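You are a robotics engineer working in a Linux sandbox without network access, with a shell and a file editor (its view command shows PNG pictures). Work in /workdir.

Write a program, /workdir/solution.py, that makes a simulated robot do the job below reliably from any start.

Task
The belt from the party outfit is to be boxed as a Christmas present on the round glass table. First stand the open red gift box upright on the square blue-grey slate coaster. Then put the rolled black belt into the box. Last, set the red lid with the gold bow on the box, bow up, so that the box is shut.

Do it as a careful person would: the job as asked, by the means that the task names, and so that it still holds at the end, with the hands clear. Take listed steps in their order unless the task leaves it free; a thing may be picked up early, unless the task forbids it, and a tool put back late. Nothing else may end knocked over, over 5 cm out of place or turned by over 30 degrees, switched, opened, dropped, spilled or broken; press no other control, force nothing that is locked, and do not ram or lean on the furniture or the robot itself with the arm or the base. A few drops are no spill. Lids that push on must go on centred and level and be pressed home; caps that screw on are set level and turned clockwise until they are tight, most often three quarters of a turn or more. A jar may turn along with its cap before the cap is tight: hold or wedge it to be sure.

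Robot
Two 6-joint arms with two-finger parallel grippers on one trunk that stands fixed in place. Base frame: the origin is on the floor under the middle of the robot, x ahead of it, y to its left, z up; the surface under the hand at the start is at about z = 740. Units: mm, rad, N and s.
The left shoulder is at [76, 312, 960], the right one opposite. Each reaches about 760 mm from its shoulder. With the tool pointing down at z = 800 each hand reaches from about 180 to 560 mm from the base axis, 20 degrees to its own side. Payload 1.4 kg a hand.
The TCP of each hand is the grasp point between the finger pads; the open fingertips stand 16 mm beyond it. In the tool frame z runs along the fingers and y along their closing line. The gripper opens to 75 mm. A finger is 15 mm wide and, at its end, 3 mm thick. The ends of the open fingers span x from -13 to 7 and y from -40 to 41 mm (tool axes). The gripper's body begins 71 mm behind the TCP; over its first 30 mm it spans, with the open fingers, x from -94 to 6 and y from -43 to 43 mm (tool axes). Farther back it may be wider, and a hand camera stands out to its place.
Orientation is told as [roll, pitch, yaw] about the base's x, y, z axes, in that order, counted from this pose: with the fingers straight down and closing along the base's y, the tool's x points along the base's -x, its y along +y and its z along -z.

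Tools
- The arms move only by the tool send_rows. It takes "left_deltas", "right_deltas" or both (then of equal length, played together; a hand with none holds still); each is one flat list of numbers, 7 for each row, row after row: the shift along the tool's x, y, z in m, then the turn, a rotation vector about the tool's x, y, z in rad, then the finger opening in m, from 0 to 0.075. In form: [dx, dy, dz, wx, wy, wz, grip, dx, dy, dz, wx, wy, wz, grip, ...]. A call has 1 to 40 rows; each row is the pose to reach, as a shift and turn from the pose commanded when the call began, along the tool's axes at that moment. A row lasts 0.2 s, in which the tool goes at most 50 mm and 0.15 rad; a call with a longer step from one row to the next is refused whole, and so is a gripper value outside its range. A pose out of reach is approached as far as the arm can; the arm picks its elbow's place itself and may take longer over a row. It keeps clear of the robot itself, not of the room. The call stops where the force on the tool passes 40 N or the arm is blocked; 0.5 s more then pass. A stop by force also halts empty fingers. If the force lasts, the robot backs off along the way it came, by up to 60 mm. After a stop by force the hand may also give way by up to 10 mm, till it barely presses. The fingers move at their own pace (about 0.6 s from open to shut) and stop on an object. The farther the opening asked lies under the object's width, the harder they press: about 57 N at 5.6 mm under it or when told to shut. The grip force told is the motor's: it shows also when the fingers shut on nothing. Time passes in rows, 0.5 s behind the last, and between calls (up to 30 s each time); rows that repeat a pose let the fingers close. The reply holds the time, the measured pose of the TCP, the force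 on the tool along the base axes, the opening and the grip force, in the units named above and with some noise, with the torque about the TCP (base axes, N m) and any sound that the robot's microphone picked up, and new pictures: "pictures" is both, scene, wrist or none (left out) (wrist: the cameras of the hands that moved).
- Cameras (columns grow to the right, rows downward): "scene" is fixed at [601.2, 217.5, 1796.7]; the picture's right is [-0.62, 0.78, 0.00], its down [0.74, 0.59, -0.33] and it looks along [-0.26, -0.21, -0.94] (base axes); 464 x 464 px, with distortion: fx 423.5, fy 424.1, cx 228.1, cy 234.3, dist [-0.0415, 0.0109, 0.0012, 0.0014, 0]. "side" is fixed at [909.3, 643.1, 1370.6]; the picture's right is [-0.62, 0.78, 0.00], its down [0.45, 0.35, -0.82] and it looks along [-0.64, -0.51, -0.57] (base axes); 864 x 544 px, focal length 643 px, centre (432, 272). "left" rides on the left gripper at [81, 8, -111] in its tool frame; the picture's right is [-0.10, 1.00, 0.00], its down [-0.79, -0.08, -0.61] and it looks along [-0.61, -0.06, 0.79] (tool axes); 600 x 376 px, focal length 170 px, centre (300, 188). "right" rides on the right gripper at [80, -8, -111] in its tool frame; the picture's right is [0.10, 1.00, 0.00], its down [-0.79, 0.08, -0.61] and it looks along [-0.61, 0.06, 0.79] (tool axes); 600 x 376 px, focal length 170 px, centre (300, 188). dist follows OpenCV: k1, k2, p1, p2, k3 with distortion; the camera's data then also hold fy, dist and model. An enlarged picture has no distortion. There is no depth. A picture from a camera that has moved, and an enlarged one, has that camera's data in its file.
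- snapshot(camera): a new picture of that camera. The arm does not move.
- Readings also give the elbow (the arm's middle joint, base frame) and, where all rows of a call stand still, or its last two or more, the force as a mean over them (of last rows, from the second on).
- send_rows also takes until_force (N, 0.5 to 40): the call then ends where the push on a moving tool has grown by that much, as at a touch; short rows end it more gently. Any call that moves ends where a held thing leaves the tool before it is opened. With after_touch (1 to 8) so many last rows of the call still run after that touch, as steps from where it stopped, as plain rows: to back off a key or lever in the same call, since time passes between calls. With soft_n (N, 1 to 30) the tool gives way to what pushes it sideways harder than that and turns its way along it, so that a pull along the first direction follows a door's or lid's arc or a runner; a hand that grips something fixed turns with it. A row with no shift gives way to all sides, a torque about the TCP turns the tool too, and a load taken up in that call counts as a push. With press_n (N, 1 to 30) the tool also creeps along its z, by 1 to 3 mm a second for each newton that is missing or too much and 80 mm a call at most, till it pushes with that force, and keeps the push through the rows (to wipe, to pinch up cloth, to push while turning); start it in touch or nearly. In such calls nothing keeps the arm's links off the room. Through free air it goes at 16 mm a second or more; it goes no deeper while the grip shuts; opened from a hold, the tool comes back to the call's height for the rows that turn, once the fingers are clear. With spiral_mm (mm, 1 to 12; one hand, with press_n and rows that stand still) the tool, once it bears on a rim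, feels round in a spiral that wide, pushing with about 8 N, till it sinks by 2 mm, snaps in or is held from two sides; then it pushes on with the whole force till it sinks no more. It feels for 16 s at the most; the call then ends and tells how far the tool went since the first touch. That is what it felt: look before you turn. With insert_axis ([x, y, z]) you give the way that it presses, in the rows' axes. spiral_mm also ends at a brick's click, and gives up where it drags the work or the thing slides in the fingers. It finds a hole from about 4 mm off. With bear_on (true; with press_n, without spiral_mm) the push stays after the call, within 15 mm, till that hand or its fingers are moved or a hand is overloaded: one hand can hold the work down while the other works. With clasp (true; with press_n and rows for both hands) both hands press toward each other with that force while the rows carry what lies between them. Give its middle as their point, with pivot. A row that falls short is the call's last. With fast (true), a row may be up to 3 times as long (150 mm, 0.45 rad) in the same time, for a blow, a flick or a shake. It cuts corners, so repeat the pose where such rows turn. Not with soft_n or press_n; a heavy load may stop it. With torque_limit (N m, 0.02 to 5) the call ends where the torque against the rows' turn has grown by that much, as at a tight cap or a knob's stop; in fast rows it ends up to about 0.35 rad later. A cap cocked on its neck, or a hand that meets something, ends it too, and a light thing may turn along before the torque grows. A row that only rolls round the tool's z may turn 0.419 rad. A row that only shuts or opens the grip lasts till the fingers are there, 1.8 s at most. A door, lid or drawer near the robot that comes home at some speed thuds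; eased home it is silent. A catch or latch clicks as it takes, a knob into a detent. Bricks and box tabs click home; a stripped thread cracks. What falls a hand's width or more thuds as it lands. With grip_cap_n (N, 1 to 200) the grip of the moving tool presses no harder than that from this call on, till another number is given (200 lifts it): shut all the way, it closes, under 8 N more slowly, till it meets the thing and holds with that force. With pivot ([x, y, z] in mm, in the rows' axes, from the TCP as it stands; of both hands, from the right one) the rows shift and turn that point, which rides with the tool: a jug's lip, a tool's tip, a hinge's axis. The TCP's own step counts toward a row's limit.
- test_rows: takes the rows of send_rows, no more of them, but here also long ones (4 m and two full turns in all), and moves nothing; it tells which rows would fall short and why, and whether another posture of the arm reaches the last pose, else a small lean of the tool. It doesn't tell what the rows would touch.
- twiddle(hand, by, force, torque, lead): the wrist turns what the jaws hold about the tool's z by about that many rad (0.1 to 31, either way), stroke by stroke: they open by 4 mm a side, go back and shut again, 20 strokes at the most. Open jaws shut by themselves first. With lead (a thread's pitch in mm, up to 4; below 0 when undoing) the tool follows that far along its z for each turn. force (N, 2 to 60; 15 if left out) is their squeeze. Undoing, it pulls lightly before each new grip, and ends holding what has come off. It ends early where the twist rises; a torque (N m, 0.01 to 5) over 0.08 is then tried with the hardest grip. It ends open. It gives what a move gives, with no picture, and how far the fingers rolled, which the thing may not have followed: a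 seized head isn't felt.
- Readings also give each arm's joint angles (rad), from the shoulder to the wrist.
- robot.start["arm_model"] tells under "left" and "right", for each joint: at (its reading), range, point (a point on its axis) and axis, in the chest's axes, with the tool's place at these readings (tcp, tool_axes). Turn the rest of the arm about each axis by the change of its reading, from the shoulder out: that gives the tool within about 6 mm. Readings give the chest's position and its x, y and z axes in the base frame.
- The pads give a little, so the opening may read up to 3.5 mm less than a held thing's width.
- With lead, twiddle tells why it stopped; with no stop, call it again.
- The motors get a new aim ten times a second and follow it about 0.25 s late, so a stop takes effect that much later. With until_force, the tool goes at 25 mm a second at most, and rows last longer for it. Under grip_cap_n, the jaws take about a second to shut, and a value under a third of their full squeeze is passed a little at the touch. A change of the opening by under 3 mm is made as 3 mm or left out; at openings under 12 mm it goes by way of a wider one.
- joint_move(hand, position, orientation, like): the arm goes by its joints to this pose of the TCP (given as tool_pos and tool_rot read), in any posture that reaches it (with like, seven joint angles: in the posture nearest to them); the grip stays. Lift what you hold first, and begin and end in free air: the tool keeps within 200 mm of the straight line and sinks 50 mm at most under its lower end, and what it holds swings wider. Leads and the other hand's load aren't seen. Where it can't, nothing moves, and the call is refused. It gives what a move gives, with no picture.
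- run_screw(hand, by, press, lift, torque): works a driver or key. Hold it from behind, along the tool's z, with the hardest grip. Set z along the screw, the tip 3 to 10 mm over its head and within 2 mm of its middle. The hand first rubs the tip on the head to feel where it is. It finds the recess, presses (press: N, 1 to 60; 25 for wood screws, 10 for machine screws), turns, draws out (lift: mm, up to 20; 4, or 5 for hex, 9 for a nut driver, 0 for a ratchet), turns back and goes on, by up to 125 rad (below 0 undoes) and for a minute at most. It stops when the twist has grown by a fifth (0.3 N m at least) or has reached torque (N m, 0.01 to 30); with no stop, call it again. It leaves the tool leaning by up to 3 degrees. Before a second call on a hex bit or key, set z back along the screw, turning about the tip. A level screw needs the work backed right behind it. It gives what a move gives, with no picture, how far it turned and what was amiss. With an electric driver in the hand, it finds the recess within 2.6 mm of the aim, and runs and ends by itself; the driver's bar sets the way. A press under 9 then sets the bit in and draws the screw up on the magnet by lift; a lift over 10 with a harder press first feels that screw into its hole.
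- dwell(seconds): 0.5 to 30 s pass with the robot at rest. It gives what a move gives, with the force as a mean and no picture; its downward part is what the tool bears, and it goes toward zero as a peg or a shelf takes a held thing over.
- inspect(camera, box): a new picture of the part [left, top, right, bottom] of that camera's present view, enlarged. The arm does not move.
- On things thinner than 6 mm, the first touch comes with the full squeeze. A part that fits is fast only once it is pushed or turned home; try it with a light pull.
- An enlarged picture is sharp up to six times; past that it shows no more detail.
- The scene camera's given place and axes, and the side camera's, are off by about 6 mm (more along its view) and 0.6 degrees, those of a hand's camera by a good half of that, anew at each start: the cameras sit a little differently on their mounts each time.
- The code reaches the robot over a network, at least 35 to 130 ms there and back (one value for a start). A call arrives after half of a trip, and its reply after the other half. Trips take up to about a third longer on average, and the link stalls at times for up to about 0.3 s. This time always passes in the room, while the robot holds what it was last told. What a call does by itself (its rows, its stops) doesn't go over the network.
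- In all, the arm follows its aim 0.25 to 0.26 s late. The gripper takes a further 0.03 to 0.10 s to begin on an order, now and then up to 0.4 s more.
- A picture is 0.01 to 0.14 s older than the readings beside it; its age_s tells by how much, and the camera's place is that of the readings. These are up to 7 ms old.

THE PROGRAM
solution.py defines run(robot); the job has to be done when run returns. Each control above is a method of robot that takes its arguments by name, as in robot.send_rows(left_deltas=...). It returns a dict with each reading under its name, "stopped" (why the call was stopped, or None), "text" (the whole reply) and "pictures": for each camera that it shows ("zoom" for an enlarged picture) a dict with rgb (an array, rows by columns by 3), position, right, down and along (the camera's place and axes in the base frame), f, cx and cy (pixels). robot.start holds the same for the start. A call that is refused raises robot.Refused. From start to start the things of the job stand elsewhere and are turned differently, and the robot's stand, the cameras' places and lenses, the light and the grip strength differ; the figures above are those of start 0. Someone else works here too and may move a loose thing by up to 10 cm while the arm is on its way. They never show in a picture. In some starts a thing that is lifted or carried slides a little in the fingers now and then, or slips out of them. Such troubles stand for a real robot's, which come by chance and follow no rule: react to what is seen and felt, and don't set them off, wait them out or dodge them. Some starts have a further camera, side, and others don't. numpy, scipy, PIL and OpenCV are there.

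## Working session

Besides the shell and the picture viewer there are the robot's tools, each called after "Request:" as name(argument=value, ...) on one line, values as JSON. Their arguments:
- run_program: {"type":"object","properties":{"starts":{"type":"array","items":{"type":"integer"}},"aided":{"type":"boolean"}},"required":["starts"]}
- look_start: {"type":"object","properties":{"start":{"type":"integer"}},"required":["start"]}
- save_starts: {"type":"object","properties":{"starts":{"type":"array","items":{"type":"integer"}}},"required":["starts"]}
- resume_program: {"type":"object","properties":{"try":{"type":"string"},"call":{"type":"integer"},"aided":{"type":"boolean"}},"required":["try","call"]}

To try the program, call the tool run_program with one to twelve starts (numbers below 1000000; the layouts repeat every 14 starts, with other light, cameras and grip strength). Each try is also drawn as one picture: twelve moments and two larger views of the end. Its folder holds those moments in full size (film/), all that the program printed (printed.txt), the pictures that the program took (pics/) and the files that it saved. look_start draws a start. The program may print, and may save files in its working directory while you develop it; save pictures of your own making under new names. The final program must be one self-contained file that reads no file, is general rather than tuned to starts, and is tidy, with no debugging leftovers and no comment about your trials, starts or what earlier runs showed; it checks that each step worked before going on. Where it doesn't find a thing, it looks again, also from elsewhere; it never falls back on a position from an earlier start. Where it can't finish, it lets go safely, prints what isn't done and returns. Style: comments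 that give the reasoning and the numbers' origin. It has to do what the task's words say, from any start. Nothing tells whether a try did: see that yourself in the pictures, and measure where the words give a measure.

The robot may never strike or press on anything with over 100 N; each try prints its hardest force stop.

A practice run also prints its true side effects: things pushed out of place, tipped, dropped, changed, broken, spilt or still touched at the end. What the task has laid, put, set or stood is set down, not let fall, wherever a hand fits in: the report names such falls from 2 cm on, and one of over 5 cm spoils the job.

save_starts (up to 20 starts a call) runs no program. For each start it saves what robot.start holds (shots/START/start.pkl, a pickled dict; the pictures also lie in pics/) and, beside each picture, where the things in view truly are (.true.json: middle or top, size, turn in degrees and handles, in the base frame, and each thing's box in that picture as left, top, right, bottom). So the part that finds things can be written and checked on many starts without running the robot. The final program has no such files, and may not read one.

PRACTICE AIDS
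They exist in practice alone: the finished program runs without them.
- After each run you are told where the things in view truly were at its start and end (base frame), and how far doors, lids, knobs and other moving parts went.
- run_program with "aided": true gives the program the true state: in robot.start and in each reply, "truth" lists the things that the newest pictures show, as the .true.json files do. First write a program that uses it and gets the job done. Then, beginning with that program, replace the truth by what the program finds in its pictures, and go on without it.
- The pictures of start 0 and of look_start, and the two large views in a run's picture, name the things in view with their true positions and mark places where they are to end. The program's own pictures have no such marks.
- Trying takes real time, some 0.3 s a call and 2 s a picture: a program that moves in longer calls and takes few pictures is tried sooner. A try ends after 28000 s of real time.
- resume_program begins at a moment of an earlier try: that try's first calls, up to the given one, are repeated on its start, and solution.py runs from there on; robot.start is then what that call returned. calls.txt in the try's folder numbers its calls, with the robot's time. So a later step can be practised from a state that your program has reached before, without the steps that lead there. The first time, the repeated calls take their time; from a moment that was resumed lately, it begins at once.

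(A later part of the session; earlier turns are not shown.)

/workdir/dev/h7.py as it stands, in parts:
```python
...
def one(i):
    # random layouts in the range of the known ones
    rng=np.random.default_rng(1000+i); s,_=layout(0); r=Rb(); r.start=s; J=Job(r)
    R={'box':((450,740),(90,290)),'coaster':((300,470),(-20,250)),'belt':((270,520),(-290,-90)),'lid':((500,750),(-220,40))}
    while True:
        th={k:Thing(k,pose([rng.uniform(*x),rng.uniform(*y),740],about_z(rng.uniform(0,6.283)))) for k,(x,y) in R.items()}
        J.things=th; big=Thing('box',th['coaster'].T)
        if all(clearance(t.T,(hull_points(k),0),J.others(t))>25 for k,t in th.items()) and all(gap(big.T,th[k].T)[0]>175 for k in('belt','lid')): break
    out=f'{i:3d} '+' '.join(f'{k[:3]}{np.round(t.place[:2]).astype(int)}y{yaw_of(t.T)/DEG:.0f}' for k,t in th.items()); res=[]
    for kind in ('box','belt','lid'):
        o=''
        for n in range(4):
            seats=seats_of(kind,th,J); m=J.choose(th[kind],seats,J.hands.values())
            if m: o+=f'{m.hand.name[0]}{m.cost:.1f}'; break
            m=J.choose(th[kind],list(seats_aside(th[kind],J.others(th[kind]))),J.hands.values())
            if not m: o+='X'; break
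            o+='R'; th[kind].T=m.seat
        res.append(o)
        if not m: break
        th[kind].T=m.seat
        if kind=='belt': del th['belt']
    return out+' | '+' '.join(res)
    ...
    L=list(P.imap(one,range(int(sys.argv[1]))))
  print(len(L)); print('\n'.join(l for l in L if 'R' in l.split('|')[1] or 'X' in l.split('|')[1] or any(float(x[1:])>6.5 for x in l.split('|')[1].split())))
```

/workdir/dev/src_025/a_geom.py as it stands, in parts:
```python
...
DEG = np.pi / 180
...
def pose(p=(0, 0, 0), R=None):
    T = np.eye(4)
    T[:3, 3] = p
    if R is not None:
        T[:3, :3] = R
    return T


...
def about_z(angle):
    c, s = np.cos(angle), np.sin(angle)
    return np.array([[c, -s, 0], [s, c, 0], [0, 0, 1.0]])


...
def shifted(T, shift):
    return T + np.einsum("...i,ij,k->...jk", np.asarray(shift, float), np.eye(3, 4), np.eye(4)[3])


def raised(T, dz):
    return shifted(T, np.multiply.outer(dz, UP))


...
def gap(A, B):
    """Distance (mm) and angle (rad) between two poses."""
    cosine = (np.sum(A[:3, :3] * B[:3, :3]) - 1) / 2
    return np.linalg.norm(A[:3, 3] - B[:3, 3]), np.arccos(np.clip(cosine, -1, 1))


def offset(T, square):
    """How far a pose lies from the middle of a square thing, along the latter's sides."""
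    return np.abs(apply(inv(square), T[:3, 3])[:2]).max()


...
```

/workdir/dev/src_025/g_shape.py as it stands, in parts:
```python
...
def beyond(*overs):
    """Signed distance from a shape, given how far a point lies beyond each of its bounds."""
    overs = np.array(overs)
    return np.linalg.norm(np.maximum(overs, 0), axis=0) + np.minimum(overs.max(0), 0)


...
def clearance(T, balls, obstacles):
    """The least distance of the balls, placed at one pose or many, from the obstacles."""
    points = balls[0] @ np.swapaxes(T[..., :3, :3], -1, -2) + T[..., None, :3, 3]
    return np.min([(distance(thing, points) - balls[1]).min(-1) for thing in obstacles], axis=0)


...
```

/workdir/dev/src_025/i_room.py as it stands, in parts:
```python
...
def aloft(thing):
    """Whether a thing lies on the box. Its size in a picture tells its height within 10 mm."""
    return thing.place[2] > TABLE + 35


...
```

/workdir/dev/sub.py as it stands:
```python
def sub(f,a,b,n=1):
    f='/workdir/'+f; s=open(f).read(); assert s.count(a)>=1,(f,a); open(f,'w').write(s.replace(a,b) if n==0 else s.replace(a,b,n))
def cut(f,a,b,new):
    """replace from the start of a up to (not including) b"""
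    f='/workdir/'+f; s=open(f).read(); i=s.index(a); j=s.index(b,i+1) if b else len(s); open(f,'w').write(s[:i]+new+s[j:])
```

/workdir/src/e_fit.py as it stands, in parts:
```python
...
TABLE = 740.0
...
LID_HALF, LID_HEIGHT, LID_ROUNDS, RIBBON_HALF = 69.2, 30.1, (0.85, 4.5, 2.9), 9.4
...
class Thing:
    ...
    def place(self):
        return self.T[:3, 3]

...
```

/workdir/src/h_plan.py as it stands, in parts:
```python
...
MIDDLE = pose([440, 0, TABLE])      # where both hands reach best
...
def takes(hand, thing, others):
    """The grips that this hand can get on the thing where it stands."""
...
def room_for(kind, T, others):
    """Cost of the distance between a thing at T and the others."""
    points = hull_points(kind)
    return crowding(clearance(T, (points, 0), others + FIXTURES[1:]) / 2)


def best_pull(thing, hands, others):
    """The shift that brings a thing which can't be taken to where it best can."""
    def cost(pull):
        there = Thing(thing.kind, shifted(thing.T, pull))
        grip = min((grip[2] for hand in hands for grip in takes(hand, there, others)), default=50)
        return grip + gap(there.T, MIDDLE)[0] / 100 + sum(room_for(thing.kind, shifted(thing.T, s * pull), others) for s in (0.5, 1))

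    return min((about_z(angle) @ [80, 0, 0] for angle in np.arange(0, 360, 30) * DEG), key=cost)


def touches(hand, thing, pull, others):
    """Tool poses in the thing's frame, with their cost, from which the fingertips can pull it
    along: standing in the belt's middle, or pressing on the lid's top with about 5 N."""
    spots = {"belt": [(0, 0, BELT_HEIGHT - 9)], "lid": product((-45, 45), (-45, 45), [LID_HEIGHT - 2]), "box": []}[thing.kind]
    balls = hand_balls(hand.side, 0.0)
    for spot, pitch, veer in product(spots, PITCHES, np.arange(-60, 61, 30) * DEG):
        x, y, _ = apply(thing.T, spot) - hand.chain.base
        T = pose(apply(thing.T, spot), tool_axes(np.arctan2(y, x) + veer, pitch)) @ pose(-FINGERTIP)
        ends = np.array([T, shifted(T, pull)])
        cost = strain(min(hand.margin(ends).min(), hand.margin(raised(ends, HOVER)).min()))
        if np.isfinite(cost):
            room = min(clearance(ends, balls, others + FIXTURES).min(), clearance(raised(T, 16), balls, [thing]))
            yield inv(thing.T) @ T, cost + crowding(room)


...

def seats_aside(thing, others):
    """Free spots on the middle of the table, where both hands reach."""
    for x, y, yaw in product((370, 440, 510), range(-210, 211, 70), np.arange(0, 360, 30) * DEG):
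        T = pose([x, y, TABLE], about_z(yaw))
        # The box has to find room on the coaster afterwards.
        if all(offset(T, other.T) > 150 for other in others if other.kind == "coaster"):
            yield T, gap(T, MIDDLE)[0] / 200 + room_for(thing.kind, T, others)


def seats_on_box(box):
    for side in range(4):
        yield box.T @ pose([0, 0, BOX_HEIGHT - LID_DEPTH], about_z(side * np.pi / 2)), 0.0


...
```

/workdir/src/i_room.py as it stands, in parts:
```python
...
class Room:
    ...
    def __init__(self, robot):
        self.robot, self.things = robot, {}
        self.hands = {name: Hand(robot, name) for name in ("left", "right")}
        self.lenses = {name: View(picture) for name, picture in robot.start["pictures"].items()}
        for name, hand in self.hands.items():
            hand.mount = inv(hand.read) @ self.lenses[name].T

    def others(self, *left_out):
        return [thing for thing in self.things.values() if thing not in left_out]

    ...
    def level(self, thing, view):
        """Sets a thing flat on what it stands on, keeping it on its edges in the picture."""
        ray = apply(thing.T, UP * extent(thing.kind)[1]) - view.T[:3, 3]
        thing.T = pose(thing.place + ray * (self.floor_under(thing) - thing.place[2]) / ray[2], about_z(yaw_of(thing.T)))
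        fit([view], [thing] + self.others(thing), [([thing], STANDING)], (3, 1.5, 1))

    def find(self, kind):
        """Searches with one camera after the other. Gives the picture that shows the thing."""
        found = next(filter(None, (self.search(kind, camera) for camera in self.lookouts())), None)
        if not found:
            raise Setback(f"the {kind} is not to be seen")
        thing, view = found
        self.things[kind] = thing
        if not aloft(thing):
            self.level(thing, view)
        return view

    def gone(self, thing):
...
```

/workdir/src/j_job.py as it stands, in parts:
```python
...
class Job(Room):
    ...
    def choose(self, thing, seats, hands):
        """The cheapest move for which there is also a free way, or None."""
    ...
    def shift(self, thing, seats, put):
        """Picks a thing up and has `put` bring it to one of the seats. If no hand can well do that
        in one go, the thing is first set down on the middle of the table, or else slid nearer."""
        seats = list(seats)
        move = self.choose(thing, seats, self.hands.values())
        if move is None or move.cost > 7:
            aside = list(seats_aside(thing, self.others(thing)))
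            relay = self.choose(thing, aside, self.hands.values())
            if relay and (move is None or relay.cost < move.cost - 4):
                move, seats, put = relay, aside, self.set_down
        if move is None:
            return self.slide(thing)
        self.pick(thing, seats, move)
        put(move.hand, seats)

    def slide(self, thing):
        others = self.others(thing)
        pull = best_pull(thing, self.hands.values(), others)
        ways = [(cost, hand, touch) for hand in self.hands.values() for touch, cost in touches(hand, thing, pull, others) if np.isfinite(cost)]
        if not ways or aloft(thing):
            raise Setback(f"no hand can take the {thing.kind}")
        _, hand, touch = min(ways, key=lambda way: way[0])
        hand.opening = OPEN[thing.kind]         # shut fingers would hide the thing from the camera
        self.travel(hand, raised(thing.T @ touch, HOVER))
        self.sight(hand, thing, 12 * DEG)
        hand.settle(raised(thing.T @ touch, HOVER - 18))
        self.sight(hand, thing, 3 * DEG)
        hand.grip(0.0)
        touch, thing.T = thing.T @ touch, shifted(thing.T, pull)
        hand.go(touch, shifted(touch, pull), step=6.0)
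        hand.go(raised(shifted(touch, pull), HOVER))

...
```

View /workdir/view/z.png

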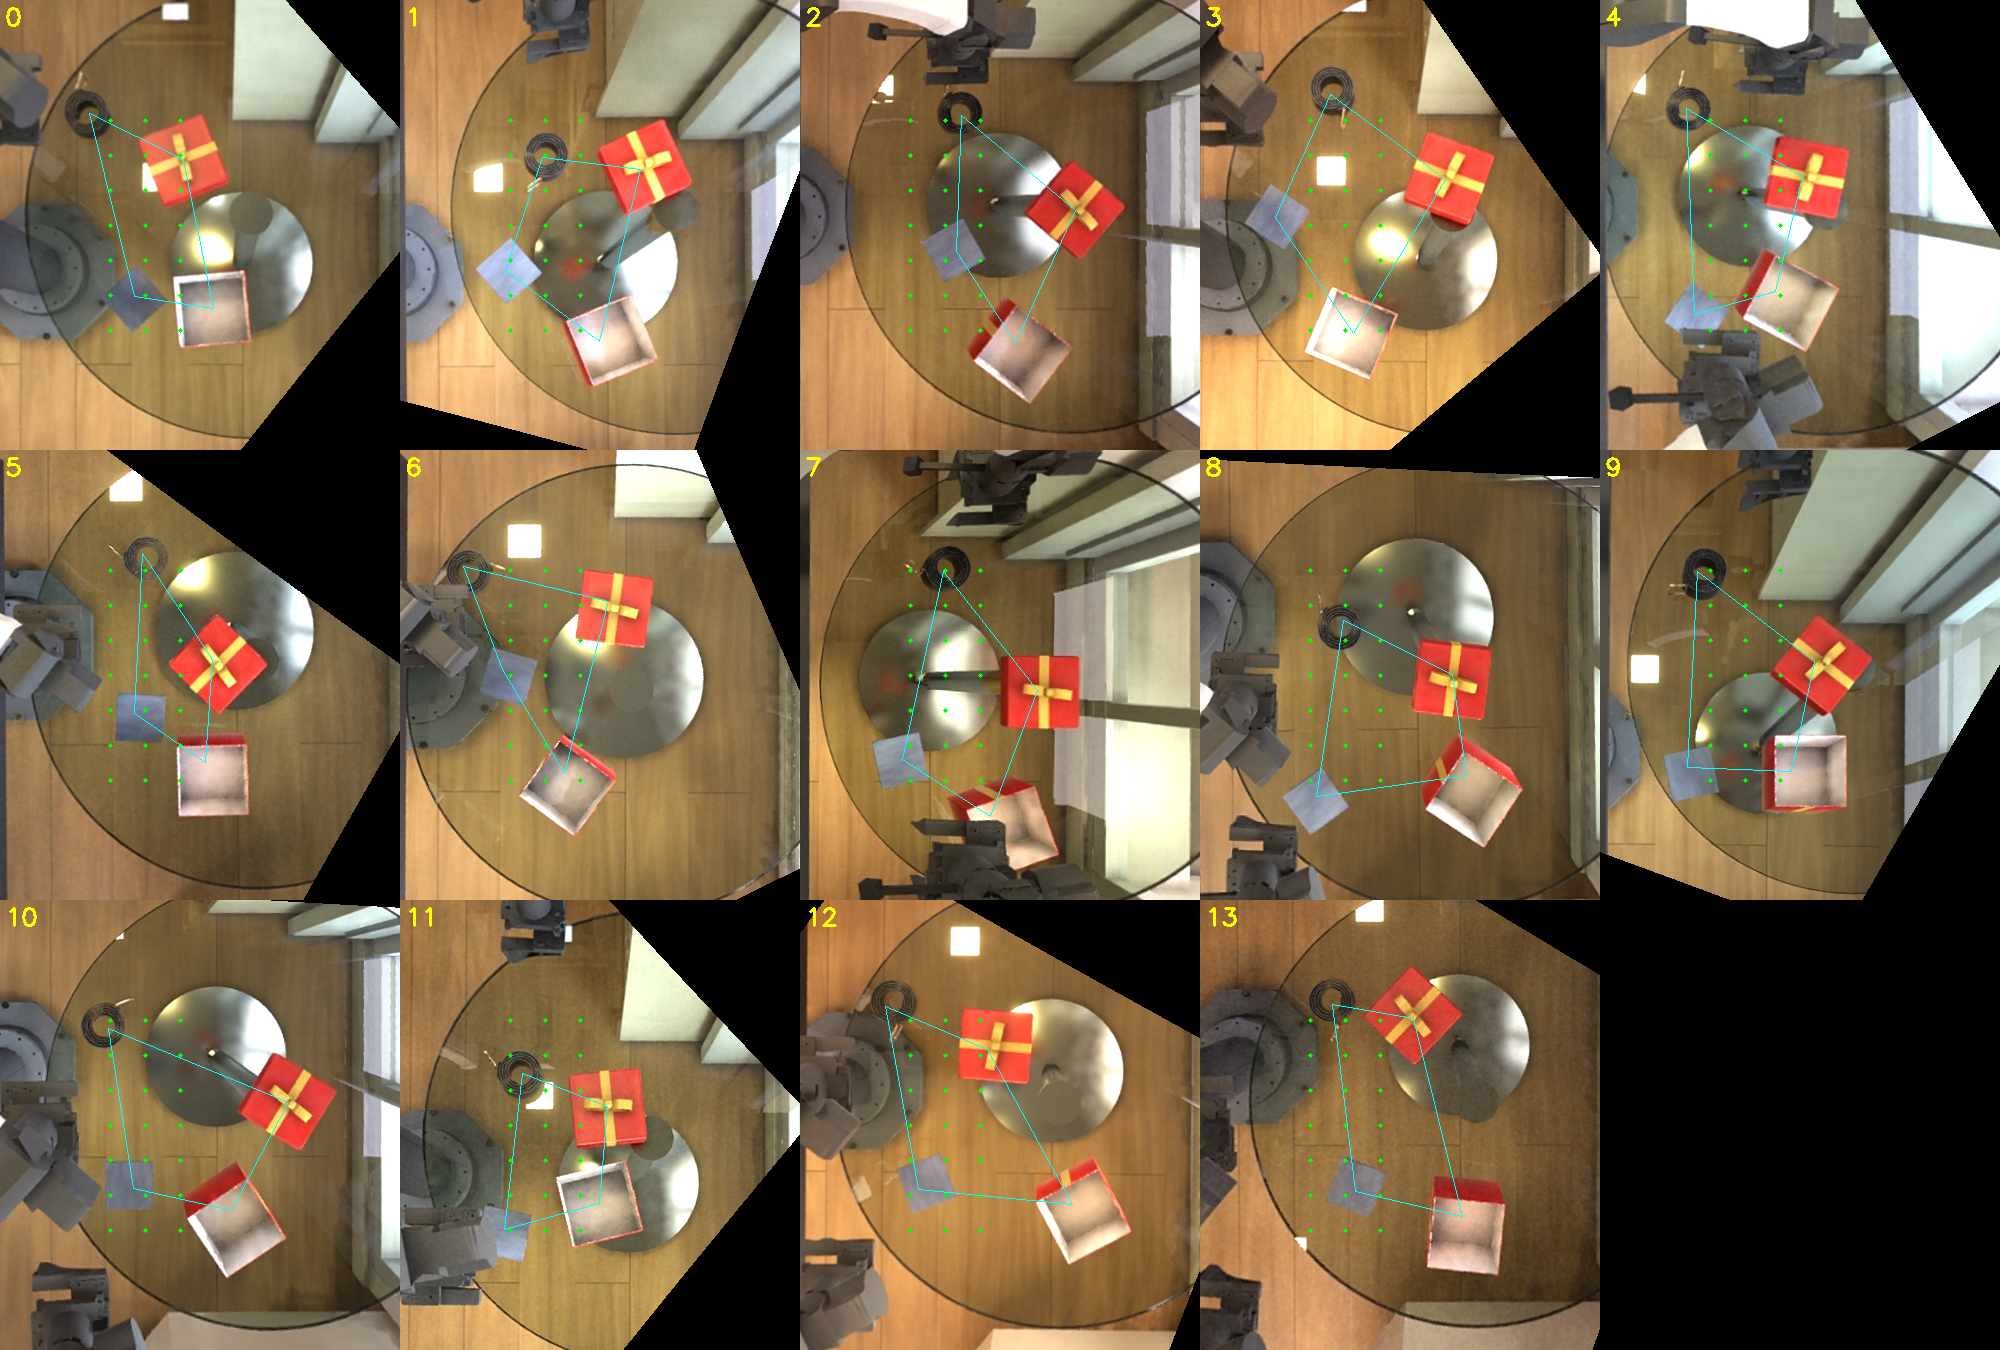

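```bash
cd /workdir && cat > /tmp/p5.py <<'E'
exec(open('/workdir/dev/sub.py').read())
F='src/h_plan.py'
cut(F,'def best_pull(','def touches(','''def spot_cost(kind, T, others, stood):
    """Cost of leaving a thing at T. The glass hardly shows, but being round it surely reaches
    across the places where things have `stood`, and a little beyond."""
    outside = max(-cv2.pointPolygonTest(cv2.convexHull(np.float32(stood)), T[:2, 3].tolist(), True), 0)
    return gap(T, MIDDLE)[0] / 200 + (outside / 20) ** 2 + room_for(kind, T, others) if outside < 40 else np.inf


def best_pull(thing, hands, others, stood):
    """The shift that brings a thing which can't be taken to where it best can: (cost, shift)."""
    def cost(pull):
        there = Thing(thing.kind, shifted(thing.T, pull))
        grip = min((grip[2] for hand in hands for grip in takes(hand, there, others)), default=50)
        return grip + room_for(thing.kind, shifted(thing.T, pull / 2), others) + spot_cost(thing.kind, there.T, others, stood)

    pulls = [about_z(angle) @ [80, 0, 0] for angle in np.arange(0, 360, 30) * DEG]
    return min(zip(map(cost, pulls), pulls), key=lambda pair: pair[0])


''')
sub(F,'[LID_HEIGHT - 2])','[LID_HEIGHT - 4])')
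sub(F,'clearance(raised(T, 16), balls, [thing])','clearance(raised(T, 18), balls, [thing])')
cut(F,'def seats_aside(','def seats_on_box(','''def seats_aside(thing, others, stood):
    """Free spots on the middle of the table, where both hands reach."""
    for x, y, yaw in product(range(370, 571, 50), range(-200, 201, 50), np.arange(0, 360, 30) * DEG):
        T = pose([x, y, TABLE], about_z(yaw))
        # The box has to find room on the coaster afterwards.
        if all(offset(T, other.T) > 150 for other in others if other.kind == "coaster"):
            yield T, spot_cost(thing.kind, T, others, stood)


''')
F='src/i_room.py'
sub(F,'self.robot, self.things = robot, {}','self.robot, self.things, self.stood = robot, {}, []')
sub(F,'''        if not aloft(thing):
            self.level(thing, view)
''','''        if not aloft(thing):
            self.level(thing, view)
            self.stood.append(thing.place[:2])
''')
F='src/j_job.py'
sub(F,'seats_aside(thing, self.others(thing))','seats_aside(thing, self.others(thing), self.stood)')
sub(F,'pull = best_pull(thing, self.hands.values(), others)','pull_cost, pull = best_pull(thing, self.hands.values(), others, self.stood)')
sub(F,'''        ways = [(cost, hand, touch) for hand in self.hands.values() for touch, cost in touches(hand, thing, pull, others) if np.isfinite(cost)]
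''','''        ways = [(cost, hand, touch) for hand in self.hands.values() for touch, cost in touches(hand, thing, pull, others)
                if np.isfinite(cost + pull_cost)]
''')
sub(F,'''    def slide(self, thing):
''','''    def slide(self, thing):
        """Pulls a thing over the glass with the fingertips, to where it can be taken."""
''')
F='dev/h7.py'
sub(F,"res=[]\n","res=[]; stood=[t.place[:2] for t in th.values()]\n")
sub(F,"""            if m: o+=f'{m.hand.name[0]}{m.cost:.1f}'; break
            m=J.choose(th[kind],list(seats_aside(th[kind],J.others(th[kind]))),J.hands.values())
            if not m: o+='X'; break
""","""            if m and m.cost<=7: o+=f'{m.hand.name[0]}{m.cost:.1f}'; break
            d=m; t0=time.time(); m=J.choose(th[kind],list(seats_aside(th[kind],J.others(th[kind]),stood)),J.hands.values())
            if d and not (m and m.cost<d.cost-4): m=d; o+=f'{m.hand.name[0]}{m.cost:.1f}'; break
            if not m:
                c,pull=best_pull(th[kind],J.hands.values(),J.others(th[kind]),stood)
                w=min([k+c for h in J.hands.values() for _,k in touches(h,th[kind],pull,J.others(th[kind]))],default=np.inf)
                if not np.isfinite(w): o+='X'; break
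                o+=f'S({w:.1f},{time.time()-t0:.1f}s)'; th[kind].T=shifted(th[kind].T,.6*pull); continue
""")
sub(F,"or any(float(x[1:])>6.5 for x in l.split('|')[1].split())","or 'S' in l.split('|')[1] or any(float(x[1:])>6.5 for x in l.split('|')[1].split())")
E
python3 /tmp/p5.py; time OMP_NUM_THREADS=1 timeout 570 python3 dev/h7.py 300 | cut -c1-150
```

```text
300
  0 box[601 211]y170 coa[335 123]y69 bel[ 340 -139]y-161 lid[716 -11]y89 | l0.4 l3.5 S(3.8,0.4s)r3.5
 22 box[700 230]y58 coa[421 184]y53 bel[ 509 -136]y1 lid[698 -15]y-32 | l0.6 Rl4.6 l2.2
 27 box[663 122]y56 coa[442 233]y-39 bel[ 480 -125]y-132 lid[ 631 -203]y-144 | l0.5 Rl3.4 r1.6
 39 box[702 186]y-161 coa[430 169]y-41 bel[ 437 -158]y-86 lid[ 623 -134]y-137 | l0.6 Rl3.7 r1.3
 55 box[666 258]y-174 coa[455 152]y-164 bel[ 283 -191]y15 lid[ 509 -189]y-100 | l0.4 l6.8 r1.3
 56 box[717 115]y166 coa[399 181]y-76 bel[ 341 -226]y-149 lid[ 627 -101]y-169 | l1.1 Rl3.4 r1.3
 60 box[653 204]y-58 coa[464 109]y-53 bel[ 392 -239]y-47 lid[737 -64]y129 | l0.4 r3.8 S(3.8,0.4s)l2.5
 63 box[729 251]y107 coa[462 103]y-142 bel[ 486 -275]y-54 lid[ 745 -166]y-100 | l0.7 r3.7 S(4.5,0.3s)r2.9
 66 box[571 223]y10 coa[362 194]y-103 bel[ 389 -134]y164 lid[749 -99]y-61 | l0.3 l3.5 S(4.5,0.4s)r3.9
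 70 box[516 204]y-24 coa[384  31]y-126 bel[ 477 -189]y-96 lid[748   9]y152 | l0.3 r3.4 S(3.7,0.4s)l1.9
 73 box[476 130]y30 coa[339 221]y-46 bel[ 520 -258]y-130 lid[739   2]y-92 | l0.3 Rl3.5 S(4.2,0.4s)Rl1.2
 78 box[691 185]y89 coa[444 139]y-82 bel[ 307 -235]y30 lid[536 -30]y-118 | l0.9 Rl3.4 r1.3
 80 box[713 261]y-159 coa[381 249]y128 bel[ 513 -223]y71 lid[707  26]y7 | l0.7 Rl3.8 r2.5
 81 box[579 276]y121 coa[340 229]y76 bel[ 439 -258]y-18 lid[732 -64]y-105 | l0.3 Rl3.6 r7.5
 82 box[729 228]y72 coa[388  -8]y90 bel[ 391 -276]y-159 lid[740 -78]y72 | l0.8 r3.5 r6.7
 83 box[562 185]y81 coa[369 237]y-117 bel[ 332 -200]y-58 lid[ 674 -166]y30 | l0.3 Rl3.4 r1.5
 84 box[623 112]y-10 coa[435 188]y19 bel[ 321 -257]y133 lid[ 586 -215]y-10 | l0.4 Rl3.5 r1.4
 90 box[680 123]y55 coa[440 207]y65 bel[ 360 -249]y70 lid[ 594 -188]y36 | l0.6 Rl3.5 r1.5
 93 box[601 175]y139 coa[431 192]y142 bel[ 364 -240]y-122 lid[ 677 -116]y176 | l0.3 Rl3.4 r1.5
116 box[721 208]y-167 coa[459 180]y-34 bel[ 450 -116]y-49 lid[616 -25]y89 | l0.7 Rl3.5 l1.9
120 box[616 122]y24 coa[371  73]y-77 bel[ 330 -252]y0 lid[727 -99]y-64 | l0.4 r3.5 S(3.8,0.4s)l3.1
124 box[502 178]y13 coa[381  28]y164 bel[ 424 -221]y-136 lid[750   3]y-159 | l0.3 r3.5 S(3.7,0.4s)r2.0
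134 box[602 159]y25 coa[376 233]y132 bel[ 287 -242]y-90 lid[ 527 -159]y58 | l0.3 Rl3.4 r1.4
135 box[712 228]y-174 coa[399 197]y-57 bel[ 434 -255]y45 lid[ 595 -150]y-172 | l0.7 Rl3.6 r1.3
142 box[719 254]y-95 coa[437 160]y-171 bel[ 377 -274]y-38 lid[ 531 -178]y100 | l0.8 Rl3.8 r1.4
147 box[628 231]y-134 coa[345 144]y-86 bel[ 424 -270]y24 lid[731  18]y-46 | l0.4 r3.5 Rr1.2
151 box[668 119]y-144 coa[366 226]y74 bel[ 441 -247]y155 lid[ 672 -132]y-113 | l0.6 Rl3.5 r2.0
154 box[583  95]y117 coa[362 241]y84 bel[ 471 -197]y162 lid[ 649 -168]y-10 | l0.3 Rl3.5 r1.4
163 box[525 269]y-105 coa[383 169]y-77 bel[ 381 -166]y-0 lid[ 730 -197]y81 | l0.3 l3.9 S(4.4,0.4s)r2.7
182 box[670 160]y-124 coa[403  79]y-41 bel[ 490 -290]y-65 lid[ 700 -103]y-81 | l0.5 r3.4 S(3.7,0.4s)l2.8
185 box[684 248]y9 coa[338 236]y77 bel[ 286 -250]y44 lid[562 -82]y136 | l0.6 Rl3.8 r1.4
187 box[695 151]y113 coa[437 200]y-86 bel[363 -99]y42 lid[ 727 -100]y-89 | l0.6 l3.8 S(4.4,0.3s)r3.5
195 box[646 123]y-33 coa[385 238]y103 bel[ 478 -266]y70 lid[ 667 -159]y-94 | l0.5 Rl3.8 r2.6
207 box[502 179]y-76 coa[311 -12]y-128 bel[ 358 -222]y-56 lid[712 -46]y-78 | l0.4 r3.5 S(3.6,0.4s)l2.3
210 box[590 213]y-18 coa[393 221]y25 bel[ 509 -129]y-26 lid[599  22]y-81 | l0.3 Rl3.5 l1.5
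222 box[634 254]y146 coa[415 180]y-29 bel[ 360 -277]y70 lid[523 -40]y-113 | l0.4 Rl3.5 r1.3
224 box[547 277]y-37 coa[389  26]y157 bel[ 325 -175]y-67 lid[749  16]y170 | l0.3 r3.5 S(3.8,0.4s)l2.0
232 box[722 258]y-28 coa[358 244]y81 bel[ 303 -268]y101 lid[ 656 -112]y130 | l0.8 Rl3.5 r1.9
233 box[618 208]y47 coa[374 237]y141 bel[ 395 -250]y-14 lid[ 610 -105]y61 | l0.3 Rl3.8 r1.5
238 box[584 153]y-158 coa[371 225]y-96 bel[ 446 -177]y44 lid[ 749 -174]y-66 | l0.3 Rl3.6 r5.0
244 box[698 186]y-32 coa[342 204]y110 bel[518 -99]y-139 lid[ 741 -204]y-83 | l0.7 r3.9 S(5.5,0.4s)r3.7
261 box[570 137]y176 coa[376  49]y-91 bel[ 463 -188]y129 lid[750 -33]y-73 | l0.3 r3.8 S(4.3,0.3s)l3.3
272 box[713 159]y128 coa[417 204]y-20 bel[ 486 -219]y50 lid[655 -25]y-48 | l0.8 Rl3.9 l1.7
274 box[580 190]y-167 coa[346  51]y77 bel[ 339 -238]y90 lid[748  15]y-47 | l0.3 r3.8 S(3.6,0.4s)l2.3
275 box[658 233]y-179 coa[457 213]y-123 bel[ 515 -255]y168 lid[626  32]y153 | l0.5 RRRR l1.4
282 box[664 286]y-108 coa[432 239]y82 bel[ 414 -242]y163 lid[583   3]y18 | l0.5 Rl3.4 l1.6
284 box[513 145]y140 coa[310  97]y-147 bel[ 286 -226]y88 lid[737 -64]y101 | l0.4 r4.4 S(4.2,0.4s)l4.5
294 box[505 205]y-6 coa[342 111]y19 bel[ 469 -168]y-104 lid[ 749 -163]y-101 | l0.3 r3.5 S(4.5,0.4s)r2.9
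real	1m17.911s
user	2m31.949s
sys	0m1.356s
```

```bash
cd /workdir && ls && wc -l src/*.py && cat dev/build.sh && cat src/j_job.py
```

```text
__pycache__
dev
pics
runs
shots
solution.py
src
src_old
start0
view
  113 src/a_geom.py
   57 src/b_arm.py
  121 src/c_hand.py
   61 src/d_view.py
  377 src/e_fit.py
  140 src/f_find.py
   87 src/g_shape.py
  226 src/h_plan.py
  210 src/i_room.py
  355 src/j_job.py
 1747 total
#!/bin/bash
# usage: build.sh main.py  -> concatenates src parts and the given main
cd /workdir; cat src/[a-y]_*.py "$@" > solution.py; python3 -m py_compile solution.py

# ---------------------------------------------------------------- handling

STEPS = ("standing the box on the coaster", "putting the belt into the box", "shutting the box with the lid")
ROUNDS = 16         # three steps and a last look; the rest is for setbacks


class Job(Room):

    def __init__(self, robot):
        super().__init__(robot)
        self.troubles = (Setback, robot.Refused)
        self.surveyed, self.steps_done, self.side_looks = False, 0, 0
        self.origin = None                      # where the load was picked up
        self.grip_in_use, self.failed_grips = None, []

    def way(self, hand, end):
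        load = (hand.load.kind, hand.hold) if hand.load else ()
        balls = hand_balls(hand.side, hand.width, *load)
        path = route(hand, hand.T, end, balls, self.others(hand.load) + FIXTURES)
        if path is None:
            raise Setback(f"the {hand.name} hand has no free way")
        return path

    def travel(self, hand, end, step=35.0):
        hand.go(*self.way(hand, end), step=step)

    def park(self, hand):
        """Takes the hand out beside the beam, where it hides nothing from the scene camera."""
        spot = hand.as_true(pose([190, hand.side * 440, 990], tool_axes(hand.side * 0.7, 0.1)))
        if gap(hand.T, spot)[0] > 20:
            self.travel(hand, spot, 45.0)

    def lookouts(self):
        """The cameras to search with. In its turn each hand's camera is brought over the table."""
        yield "scene"
        if "side" in self.lenses:
            yield "side"
        for hand in self.hands.values():
            for other in self.hands.values():
                if other is not hand:
                    self.park(other)
            self.travel(hand, pose([400, hand.side * 110, 960], tool_axes(-hand.side * 0.4, 35 * DEG)))
            yield hand.name

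    def choose(self, thing, seats, hands):
        """The cheapest move for which there is also a free way, or None."""
        others, kind = self.others(thing), thing.kind

        def options(hand):
            # Grips like those that have failed come last.
            failed = [T for name, what, T in self.failed_grips if (name, what) == (hand.name, kind)]
            had = [(take, hold, cost + sum(0.3 + 1.5 * np.exp(-(gap(thing.T @ take, T)[1] / 0.4) ** 2) for T in failed))
                   for take, hold, cost in takes(hand, thing, others)]
            return moves(hand, kind, had, seats, others)

        for move in islice(heapq.merge(*map(options, hands), key=lambda m: m.cost), 12):
            balls = hand_balls(move.hand.side, HELD[kind], kind, inv(move.hold))
            start, end = raised(thing.T @ move.take, 25), raised(move.seat @ move.hold, RISE[kind])
            if route(move.hand, start, end, balls, others + FIXTURES):
                return move
        return None

    def best_seat(self, hand, seats):
        """The seat that suits the way in which the load really sits in the fingers, which is
        up to 2 mm off the plan."""
        grip = (inv(hand.hold), inv(hand.hold), 0.0)
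        for move in moves(hand, hand.load.kind, [grip], list(seats), self.others(hand.load), leeway=2.0):
            return move.seat
        raise Setback(f"held like this, the {hand.load.kind} can't be put in its place")

    def pick(self, thing, seats, move):
        """Takes a thing in a way that lets it be put on one of the seats."""
        hand = move.hand
        hand.opening = OPEN[thing.kind]
        self.grip_in_use = (hand.name, thing.kind, thing.T @ move.take)
        self.travel(hand, raised(thing.T @ move.take, HOVER))
        self.sight(hand, thing, 12 * DEG)
        # Now that the hand's error is known, another grip may suit it better.
        move = self.choose(thing, seats, [hand])
        if move is None:
            raise Setback(f"the {hand.name} hand does not reach the {thing.kind} after all")
        self.grip_in_use = (hand.name, thing.kind, thing.T @ move.take)
        if np.dot(gap(hand.T, raised(thing.T @ move.take, HOVER)), [1, 150]) > 35:
            self.travel(hand, raised(thing.T @ move.take, HOVER))
            self.sight(hand, thing)
        # A last look comes just over the thing, as someone may have moved it meanwhile.
        hand.go(raised(thing.T @ move.take, HOVER - 5), raised(thing.T @ move.take, HOVER - 18))
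        self.sight(hand, thing, 3 * DEG)
        take = thing.T @ move.take
        hand.settle(raised(take, HOVER - 24))
        for _ in range(2):
            hand.go(take, step=7.0)
            if hand.T[2, 3] - take[2, 3] < 3.5:
                break
        if hand.T[2, 3] - take[2, 3] > 5:
            raise Setback(f"the fingers did not get down beside the {thing.kind}")
        hand.load, hand.hold, self.origin = thing, inv(move.hold), thing.T
        hand.grip(0.0)
        self.check_load(hand)
        hand.settle(raised(hand.T, 25), within=10)
        self.check_load(hand)
        top = BOW_TOP if thing.kind == "lid" else extent(thing.kind)[1]
        if apply(inv(hand.hold), FINGERTIP)[2] > top - 7:
            raise Setback(f"the {thing.kind} has slid to the very fingertips")

    def let_go(self, hand):
        """Opens, draws the fingers out, and sees that the thing stays."""
        thing, low, hand.load = hand.load, hand.T, None
        hand.grip(LOOSE[thing.kind])
        for rock in (6 * DEG, -6 * DEG, 0):
            hand.go(raised(low, 35))
            view = self.picture(hand.name)
            if not rock or self.track(hand, thing, view) or not self.track(hand, Thing(thing.kind, hand.T @ hand.hold), view):
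                break
            # It has come along on a finger: back down, and lever it off against what it stands on.
            hand.go(low, low @ pose(R=about_y(rock)), step=7.0)
        hand.go(raised(low, RISE[thing.kind]))

    def shift(self, thing, seats, put):
        """Picks a thing up and has `put` bring it to one of the seats. If no hand can well do that
        in one go, the thing is first set down on the middle of the table, or else slid nearer."""
        seats = list(seats)
        move = self.choose(thing, seats, self.hands.values())
        if move is None or move.cost > 7:
            aside = list(seats_aside(thing, self.others(thing), self.stood))
            relay = self.choose(thing, aside, self.hands.values())
            if relay and (move is None or relay.cost < move.cost - 4):
                move, seats, put = relay, aside, self.set_down
        if move is None:
            return self.slide(thing)
        self.pick(thing, seats, move)
        put(move.hand, seats)

    def slide(self, thing):
        """Pulls a thing over the glass with the fingertips, to where it can be taken."""
        others = self.others(thing)
        pull_cost, pull = best_pull(thing, self.hands.values(), others, self.stood)
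        ways = [(cost, hand, touch) for hand in self.hands.values() for touch, cost in touches(hand, thing, pull, others)
                if np.isfinite(cost + pull_cost)]
        if not ways or aloft(thing):
            raise Setback(f"no hand can take the {thing.kind}")
        _, hand, touch = min(ways, key=lambda way: way[0])
        hand.opening = OPEN[thing.kind]         # shut fingers would hide the thing from the camera
        self.travel(hand, raised(thing.T @ touch, HOVER))
        self.sight(hand, thing, 12 * DEG)
        hand.settle(raised(thing.T @ touch, HOVER - 18))
        self.sight(hand, thing, 3 * DEG)
        hand.grip(0.0)
        touch, thing.T = thing.T @ touch, shifted(thing.T, pull)
        hand.go(touch, shifted(touch, pull), step=6.0)
        hand.go(raised(shifted(touch, pull), HOVER))

    def set_down(self, hand, seats):
        """Stands the load on the table or the coaster, steered by the scene camera."""
        seat = self.best_seat(hand, seats)
        self.travel(hand, raised(seat, 25) @ inv(hand.hold), 20.0)
        self.check_load(hand)
        if hand.load.kind == "belt":            # too small for that camera to tell its height
            hand.go(raised(seat, 12) @ inv(hand.hold))
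            return self.feel_down(hand)
        self.watch_load(hand)
        hand.settle(raised(seat, 12) @ inv(hand.hold))
        self.watch_load(hand)
        hand.go(raised(seat, 8) @ inv(hand.hold), raised(seat, -3) @ inv(hand.hold), step=5.0)
        self.let_go(hand)

    def stand_on_coaster(self, hand, seats):
        """The coaster gets a last look before the box covers it, as someone may have moved it."""
        coaster = self.things["coaster"]
        path = self.way(hand, raised(self.best_seat(hand, seats), 25) @ inv(hand.hold))
        lead_in = list(takewhile(lambda T: offset(T @ hand.hold, coaster.T) > 150, path))
        if len(lead_in) > 3:
            hand.go(*lead_in, step=20.0)
        if self.gone(coaster):
            raise Setback("the coaster is not where it was")
        self.set_down(hand, seats)

    def lower_into_box(self, hand, seats):
        box = self.things["box"]
        self.travel(hand, raised(self.best_seat(hand, seats), RISE["belt"]) @ inv(hand.hold), 20.0)
        self.check_load(hand)
        self.sight(hand, box)
        seat = inv(box.T) @ self.best_seat(hand, seats_in_box(box))
        for height in (RISE["belt"] - 8, 50):
            hand.settle(raised(box.T @ seat, height) @ inv(hand.hold))
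            self.check_load(hand)
            self.sight(hand, box, 2 * DEG)
        # Hardly any pressure: on opening, it would push the finger down into the coil.
        hand.go(raised(box.T @ seat, 42) @ inv(hand.hold), raised(box.T @ seat, -1) @ inv(hand.hold), step=7.0)
        self.let_go(hand)

    def fit_on_box(self, hand, seats):
        box, lid = self.things["box"], hand.load
        seat = inv(box.T) @ self.best_seat(hand, seats)

        def way(corner):
            return [T @ inv(hand.hold) for T in lid_way(box.T @ seat, corner)]

        def ease(corner):
            balls = hand_balls(hand.side, hand.width)
            return min(hand.margin(np.array(way(corner))).min(), clearance(np.array(way(corner)), balls, FIXTURES).min() / 60)

        for corner in sorted(range(4), key=ease, reverse=True)[:3]:
            self.travel(hand, raised(way(corner)[0], 10), 20.0)
            self.check_load(hand)
            self.watch_load(hand, box)
            for _ in range(2):
                hand.settle(way(corner)[0])
                self.watch_load(hand, box)
            for T in way(corner)[1:]:
                hand.go(T, step=4.0)
                if hand.T[2, 3] - T[2, 3] > 11:     # it rests on the rim
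                    break
            self.check_load(hand)
            if lid_home(lid, box):
                return self.let_go(hand)
        raise Setback("the lid does not go onto the box")

    def put_back(self, hand):
        """Sets the load down where it came from. The way there stays high, since the other
        things may no longer be where they were seen."""
        spot = self.origin @ inv(hand.hold)
        height = max(hand.T[2, 3] - spot[2, 3], 0)
        while height > 25 and hand.margin(raised(spot, height)) < 0.05:
            height -= 15
        if np.hypot(*(hand.T - spot)[:2, 3]) > 25:
            self.travel(hand, raised(spot, height), 20.0)
        hand.go(raised(spot, min(height, 15)), raised(spot, -3), step=7.0)
        self.let_go(hand)

    def feel_down(self, hand):
        """Goes straight down until the load bears on something, and lets go there.
        8 N stand out from the joints' friction and do the card no harm."""
        depth = max(hand.load.place[2] - TABLE, 0) + 25
        with suppress(Setback):
            hand.play(list(raised(hand.aim, -np.linspace(0, depth, 30))), until_force=8)
        hand.anchor()
        self.let_go(hand)

    def recover(self, hand, set_free):
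        """After a setback: frees the hand and lifts it over the height of the box."""
        hand.anchor()
        if hand.holds():
            set_free(hand)
        elif hand.load:
            # What has slipped out is looked for on the table, first of all under the hand.
            hand.load.T = pose([*hand.load.place[:2], TABLE], about_z(yaw_of(hand.load.T)))
            hand.load = None
        lifts = np.arange(0, TABLE + 180 - hand.T[2, 3], 10)
        lifts = lifts[hand.margin(raised(hand.T, lifts)) > -0.05]
        if len(lifts):
            hand.go(raised(hand.T, lifts[-1]), step=15.0)

    def recover_both(self):
        for hand in self.hands.values():
            for set_free in (self.put_back, self.put_back, self.feel_down):
                try:
                    self.recover(hand, set_free)
                    break
                except self.troubles as trouble:
                    print(f"Setback while letting go: {trouble}.")

    def park_both(self):
        for hand in self.hands.values():
            self.park(hand)

    def look_at_lid(self):
        """Measures how the lid lies on the box. That shows only from the side, where a hand's
        camera sees it 45 degrees from above; each further look is from elsewhere."""
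        box, lid = self.things["box"], self.things["lid"]

        def ease(option):
            hand, T = option
            return min(hand.margin(T), clearance(T, hand_balls(hand.side, hand.width), self.others() + FIXTURES) / 50)

        spots = [pose(box.place + about_z(heading) @ [-90, 0, 165], tool_axes(heading, 35 * DEG)) for heading in np.arange(-90, 91, 20) * DEG]
        hand, spot = sorted(product(self.hands.values(), spots), key=ease, reverse=True)[self.side_looks % 6]
        self.side_looks += 1
        self.travel(hand, spot)
        for guess in (lid.T, pose(box.place + (BOX_HEIGHT - LID_DEPTH) * UP, about_z(yaw_of(lid.T)))):
            lid.T = guess
            with suppress(Setback):
                self.sight(hand, box, 12 * DEG)
                # The box's upright edges, half of its points, would fit at any height.
                if min(thing.seen(*thing.due) for thing in (box, lid)) > 0.7:
                    return
        raise Setback("it is not to be made out how the lid lies on the box")

    def next_step(self):
        """Looks the table over, with the hands out of the way, for the first step not done.
        Gives it as the arguments of `shift`, or None."""
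        things = self.things
        view = self.find("lid")
        lid, box = things["lid"], things["box"]
        if aloft(lid):
            from_above = lid.T
            self.look_at_lid()
            if lid_home(lid, box):
                # The lid hides the box, but tells where it stands.
                lid.T = from_above
                self.level(lid, view)
                box.T = raised(lid.T, LID_DEPTH - BOX_HEIGHT)
                self.steps_done = 3 if offset(box.T, things["coaster"].T) < 25 else 0
                return None if self.steps_done else (lid, [], None)
        else:
            self.find("box")
            box = things["box"]
            if offset(box.T, things["coaster"].T) > 90:
                self.find("coaster")
            if "belt" in things:
                self.find("belt")
                if offset(things["belt"].T, box.T) < 30 and not aloft(things["belt"]):
                    del things["belt"]          # from now on it goes with the box
            # Up to 18 mm off the middle, the box still covers the whole coaster.
            if offset(box.T, things["coaster"].T) > (12 if "belt" in things else 18):
                self.steps_done = 0
                return box, seats_on_coaster(things, self.hands), self.stand_on_coaster
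            if "belt" in things:
                self.steps_done = 1
                return things["belt"], seats_in_box(box), self.lower_into_box
        self.steps_done = 2
        return lid, seats_on_box(box), self.fit_on_box

    def work(self):
        for _ in range(ROUNDS):
            self.grip_in_use = None
            try:
                self.park_both()
                if not self.surveyed:
                    for hand in self.hands.values():
                        self.check_mount(hand)
                    self.survey()
                    self.surveyed = True
                step = self.next_step()
                self.park_both()
                if step is None:
                    return
                self.shift(*step)
            except self.troubles as trouble:
                print(f"Setback: {trouble}.")
                if self.grip_in_use:
                    self.failed_grips.append(self.grip_in_use)
                self.recover_both()
        with suppress(*self.troubles):
            self.park_both()


def run(robot):
    job = Job(robot)
    job.work()
    if job.steps_done == len(STEPS):
        print("Done: the belt is in the shut box, which stands on the coaster.")
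    else:
        print("Not done: " + "; ".join(STEPS[job.steps_done:]) + ".")
```

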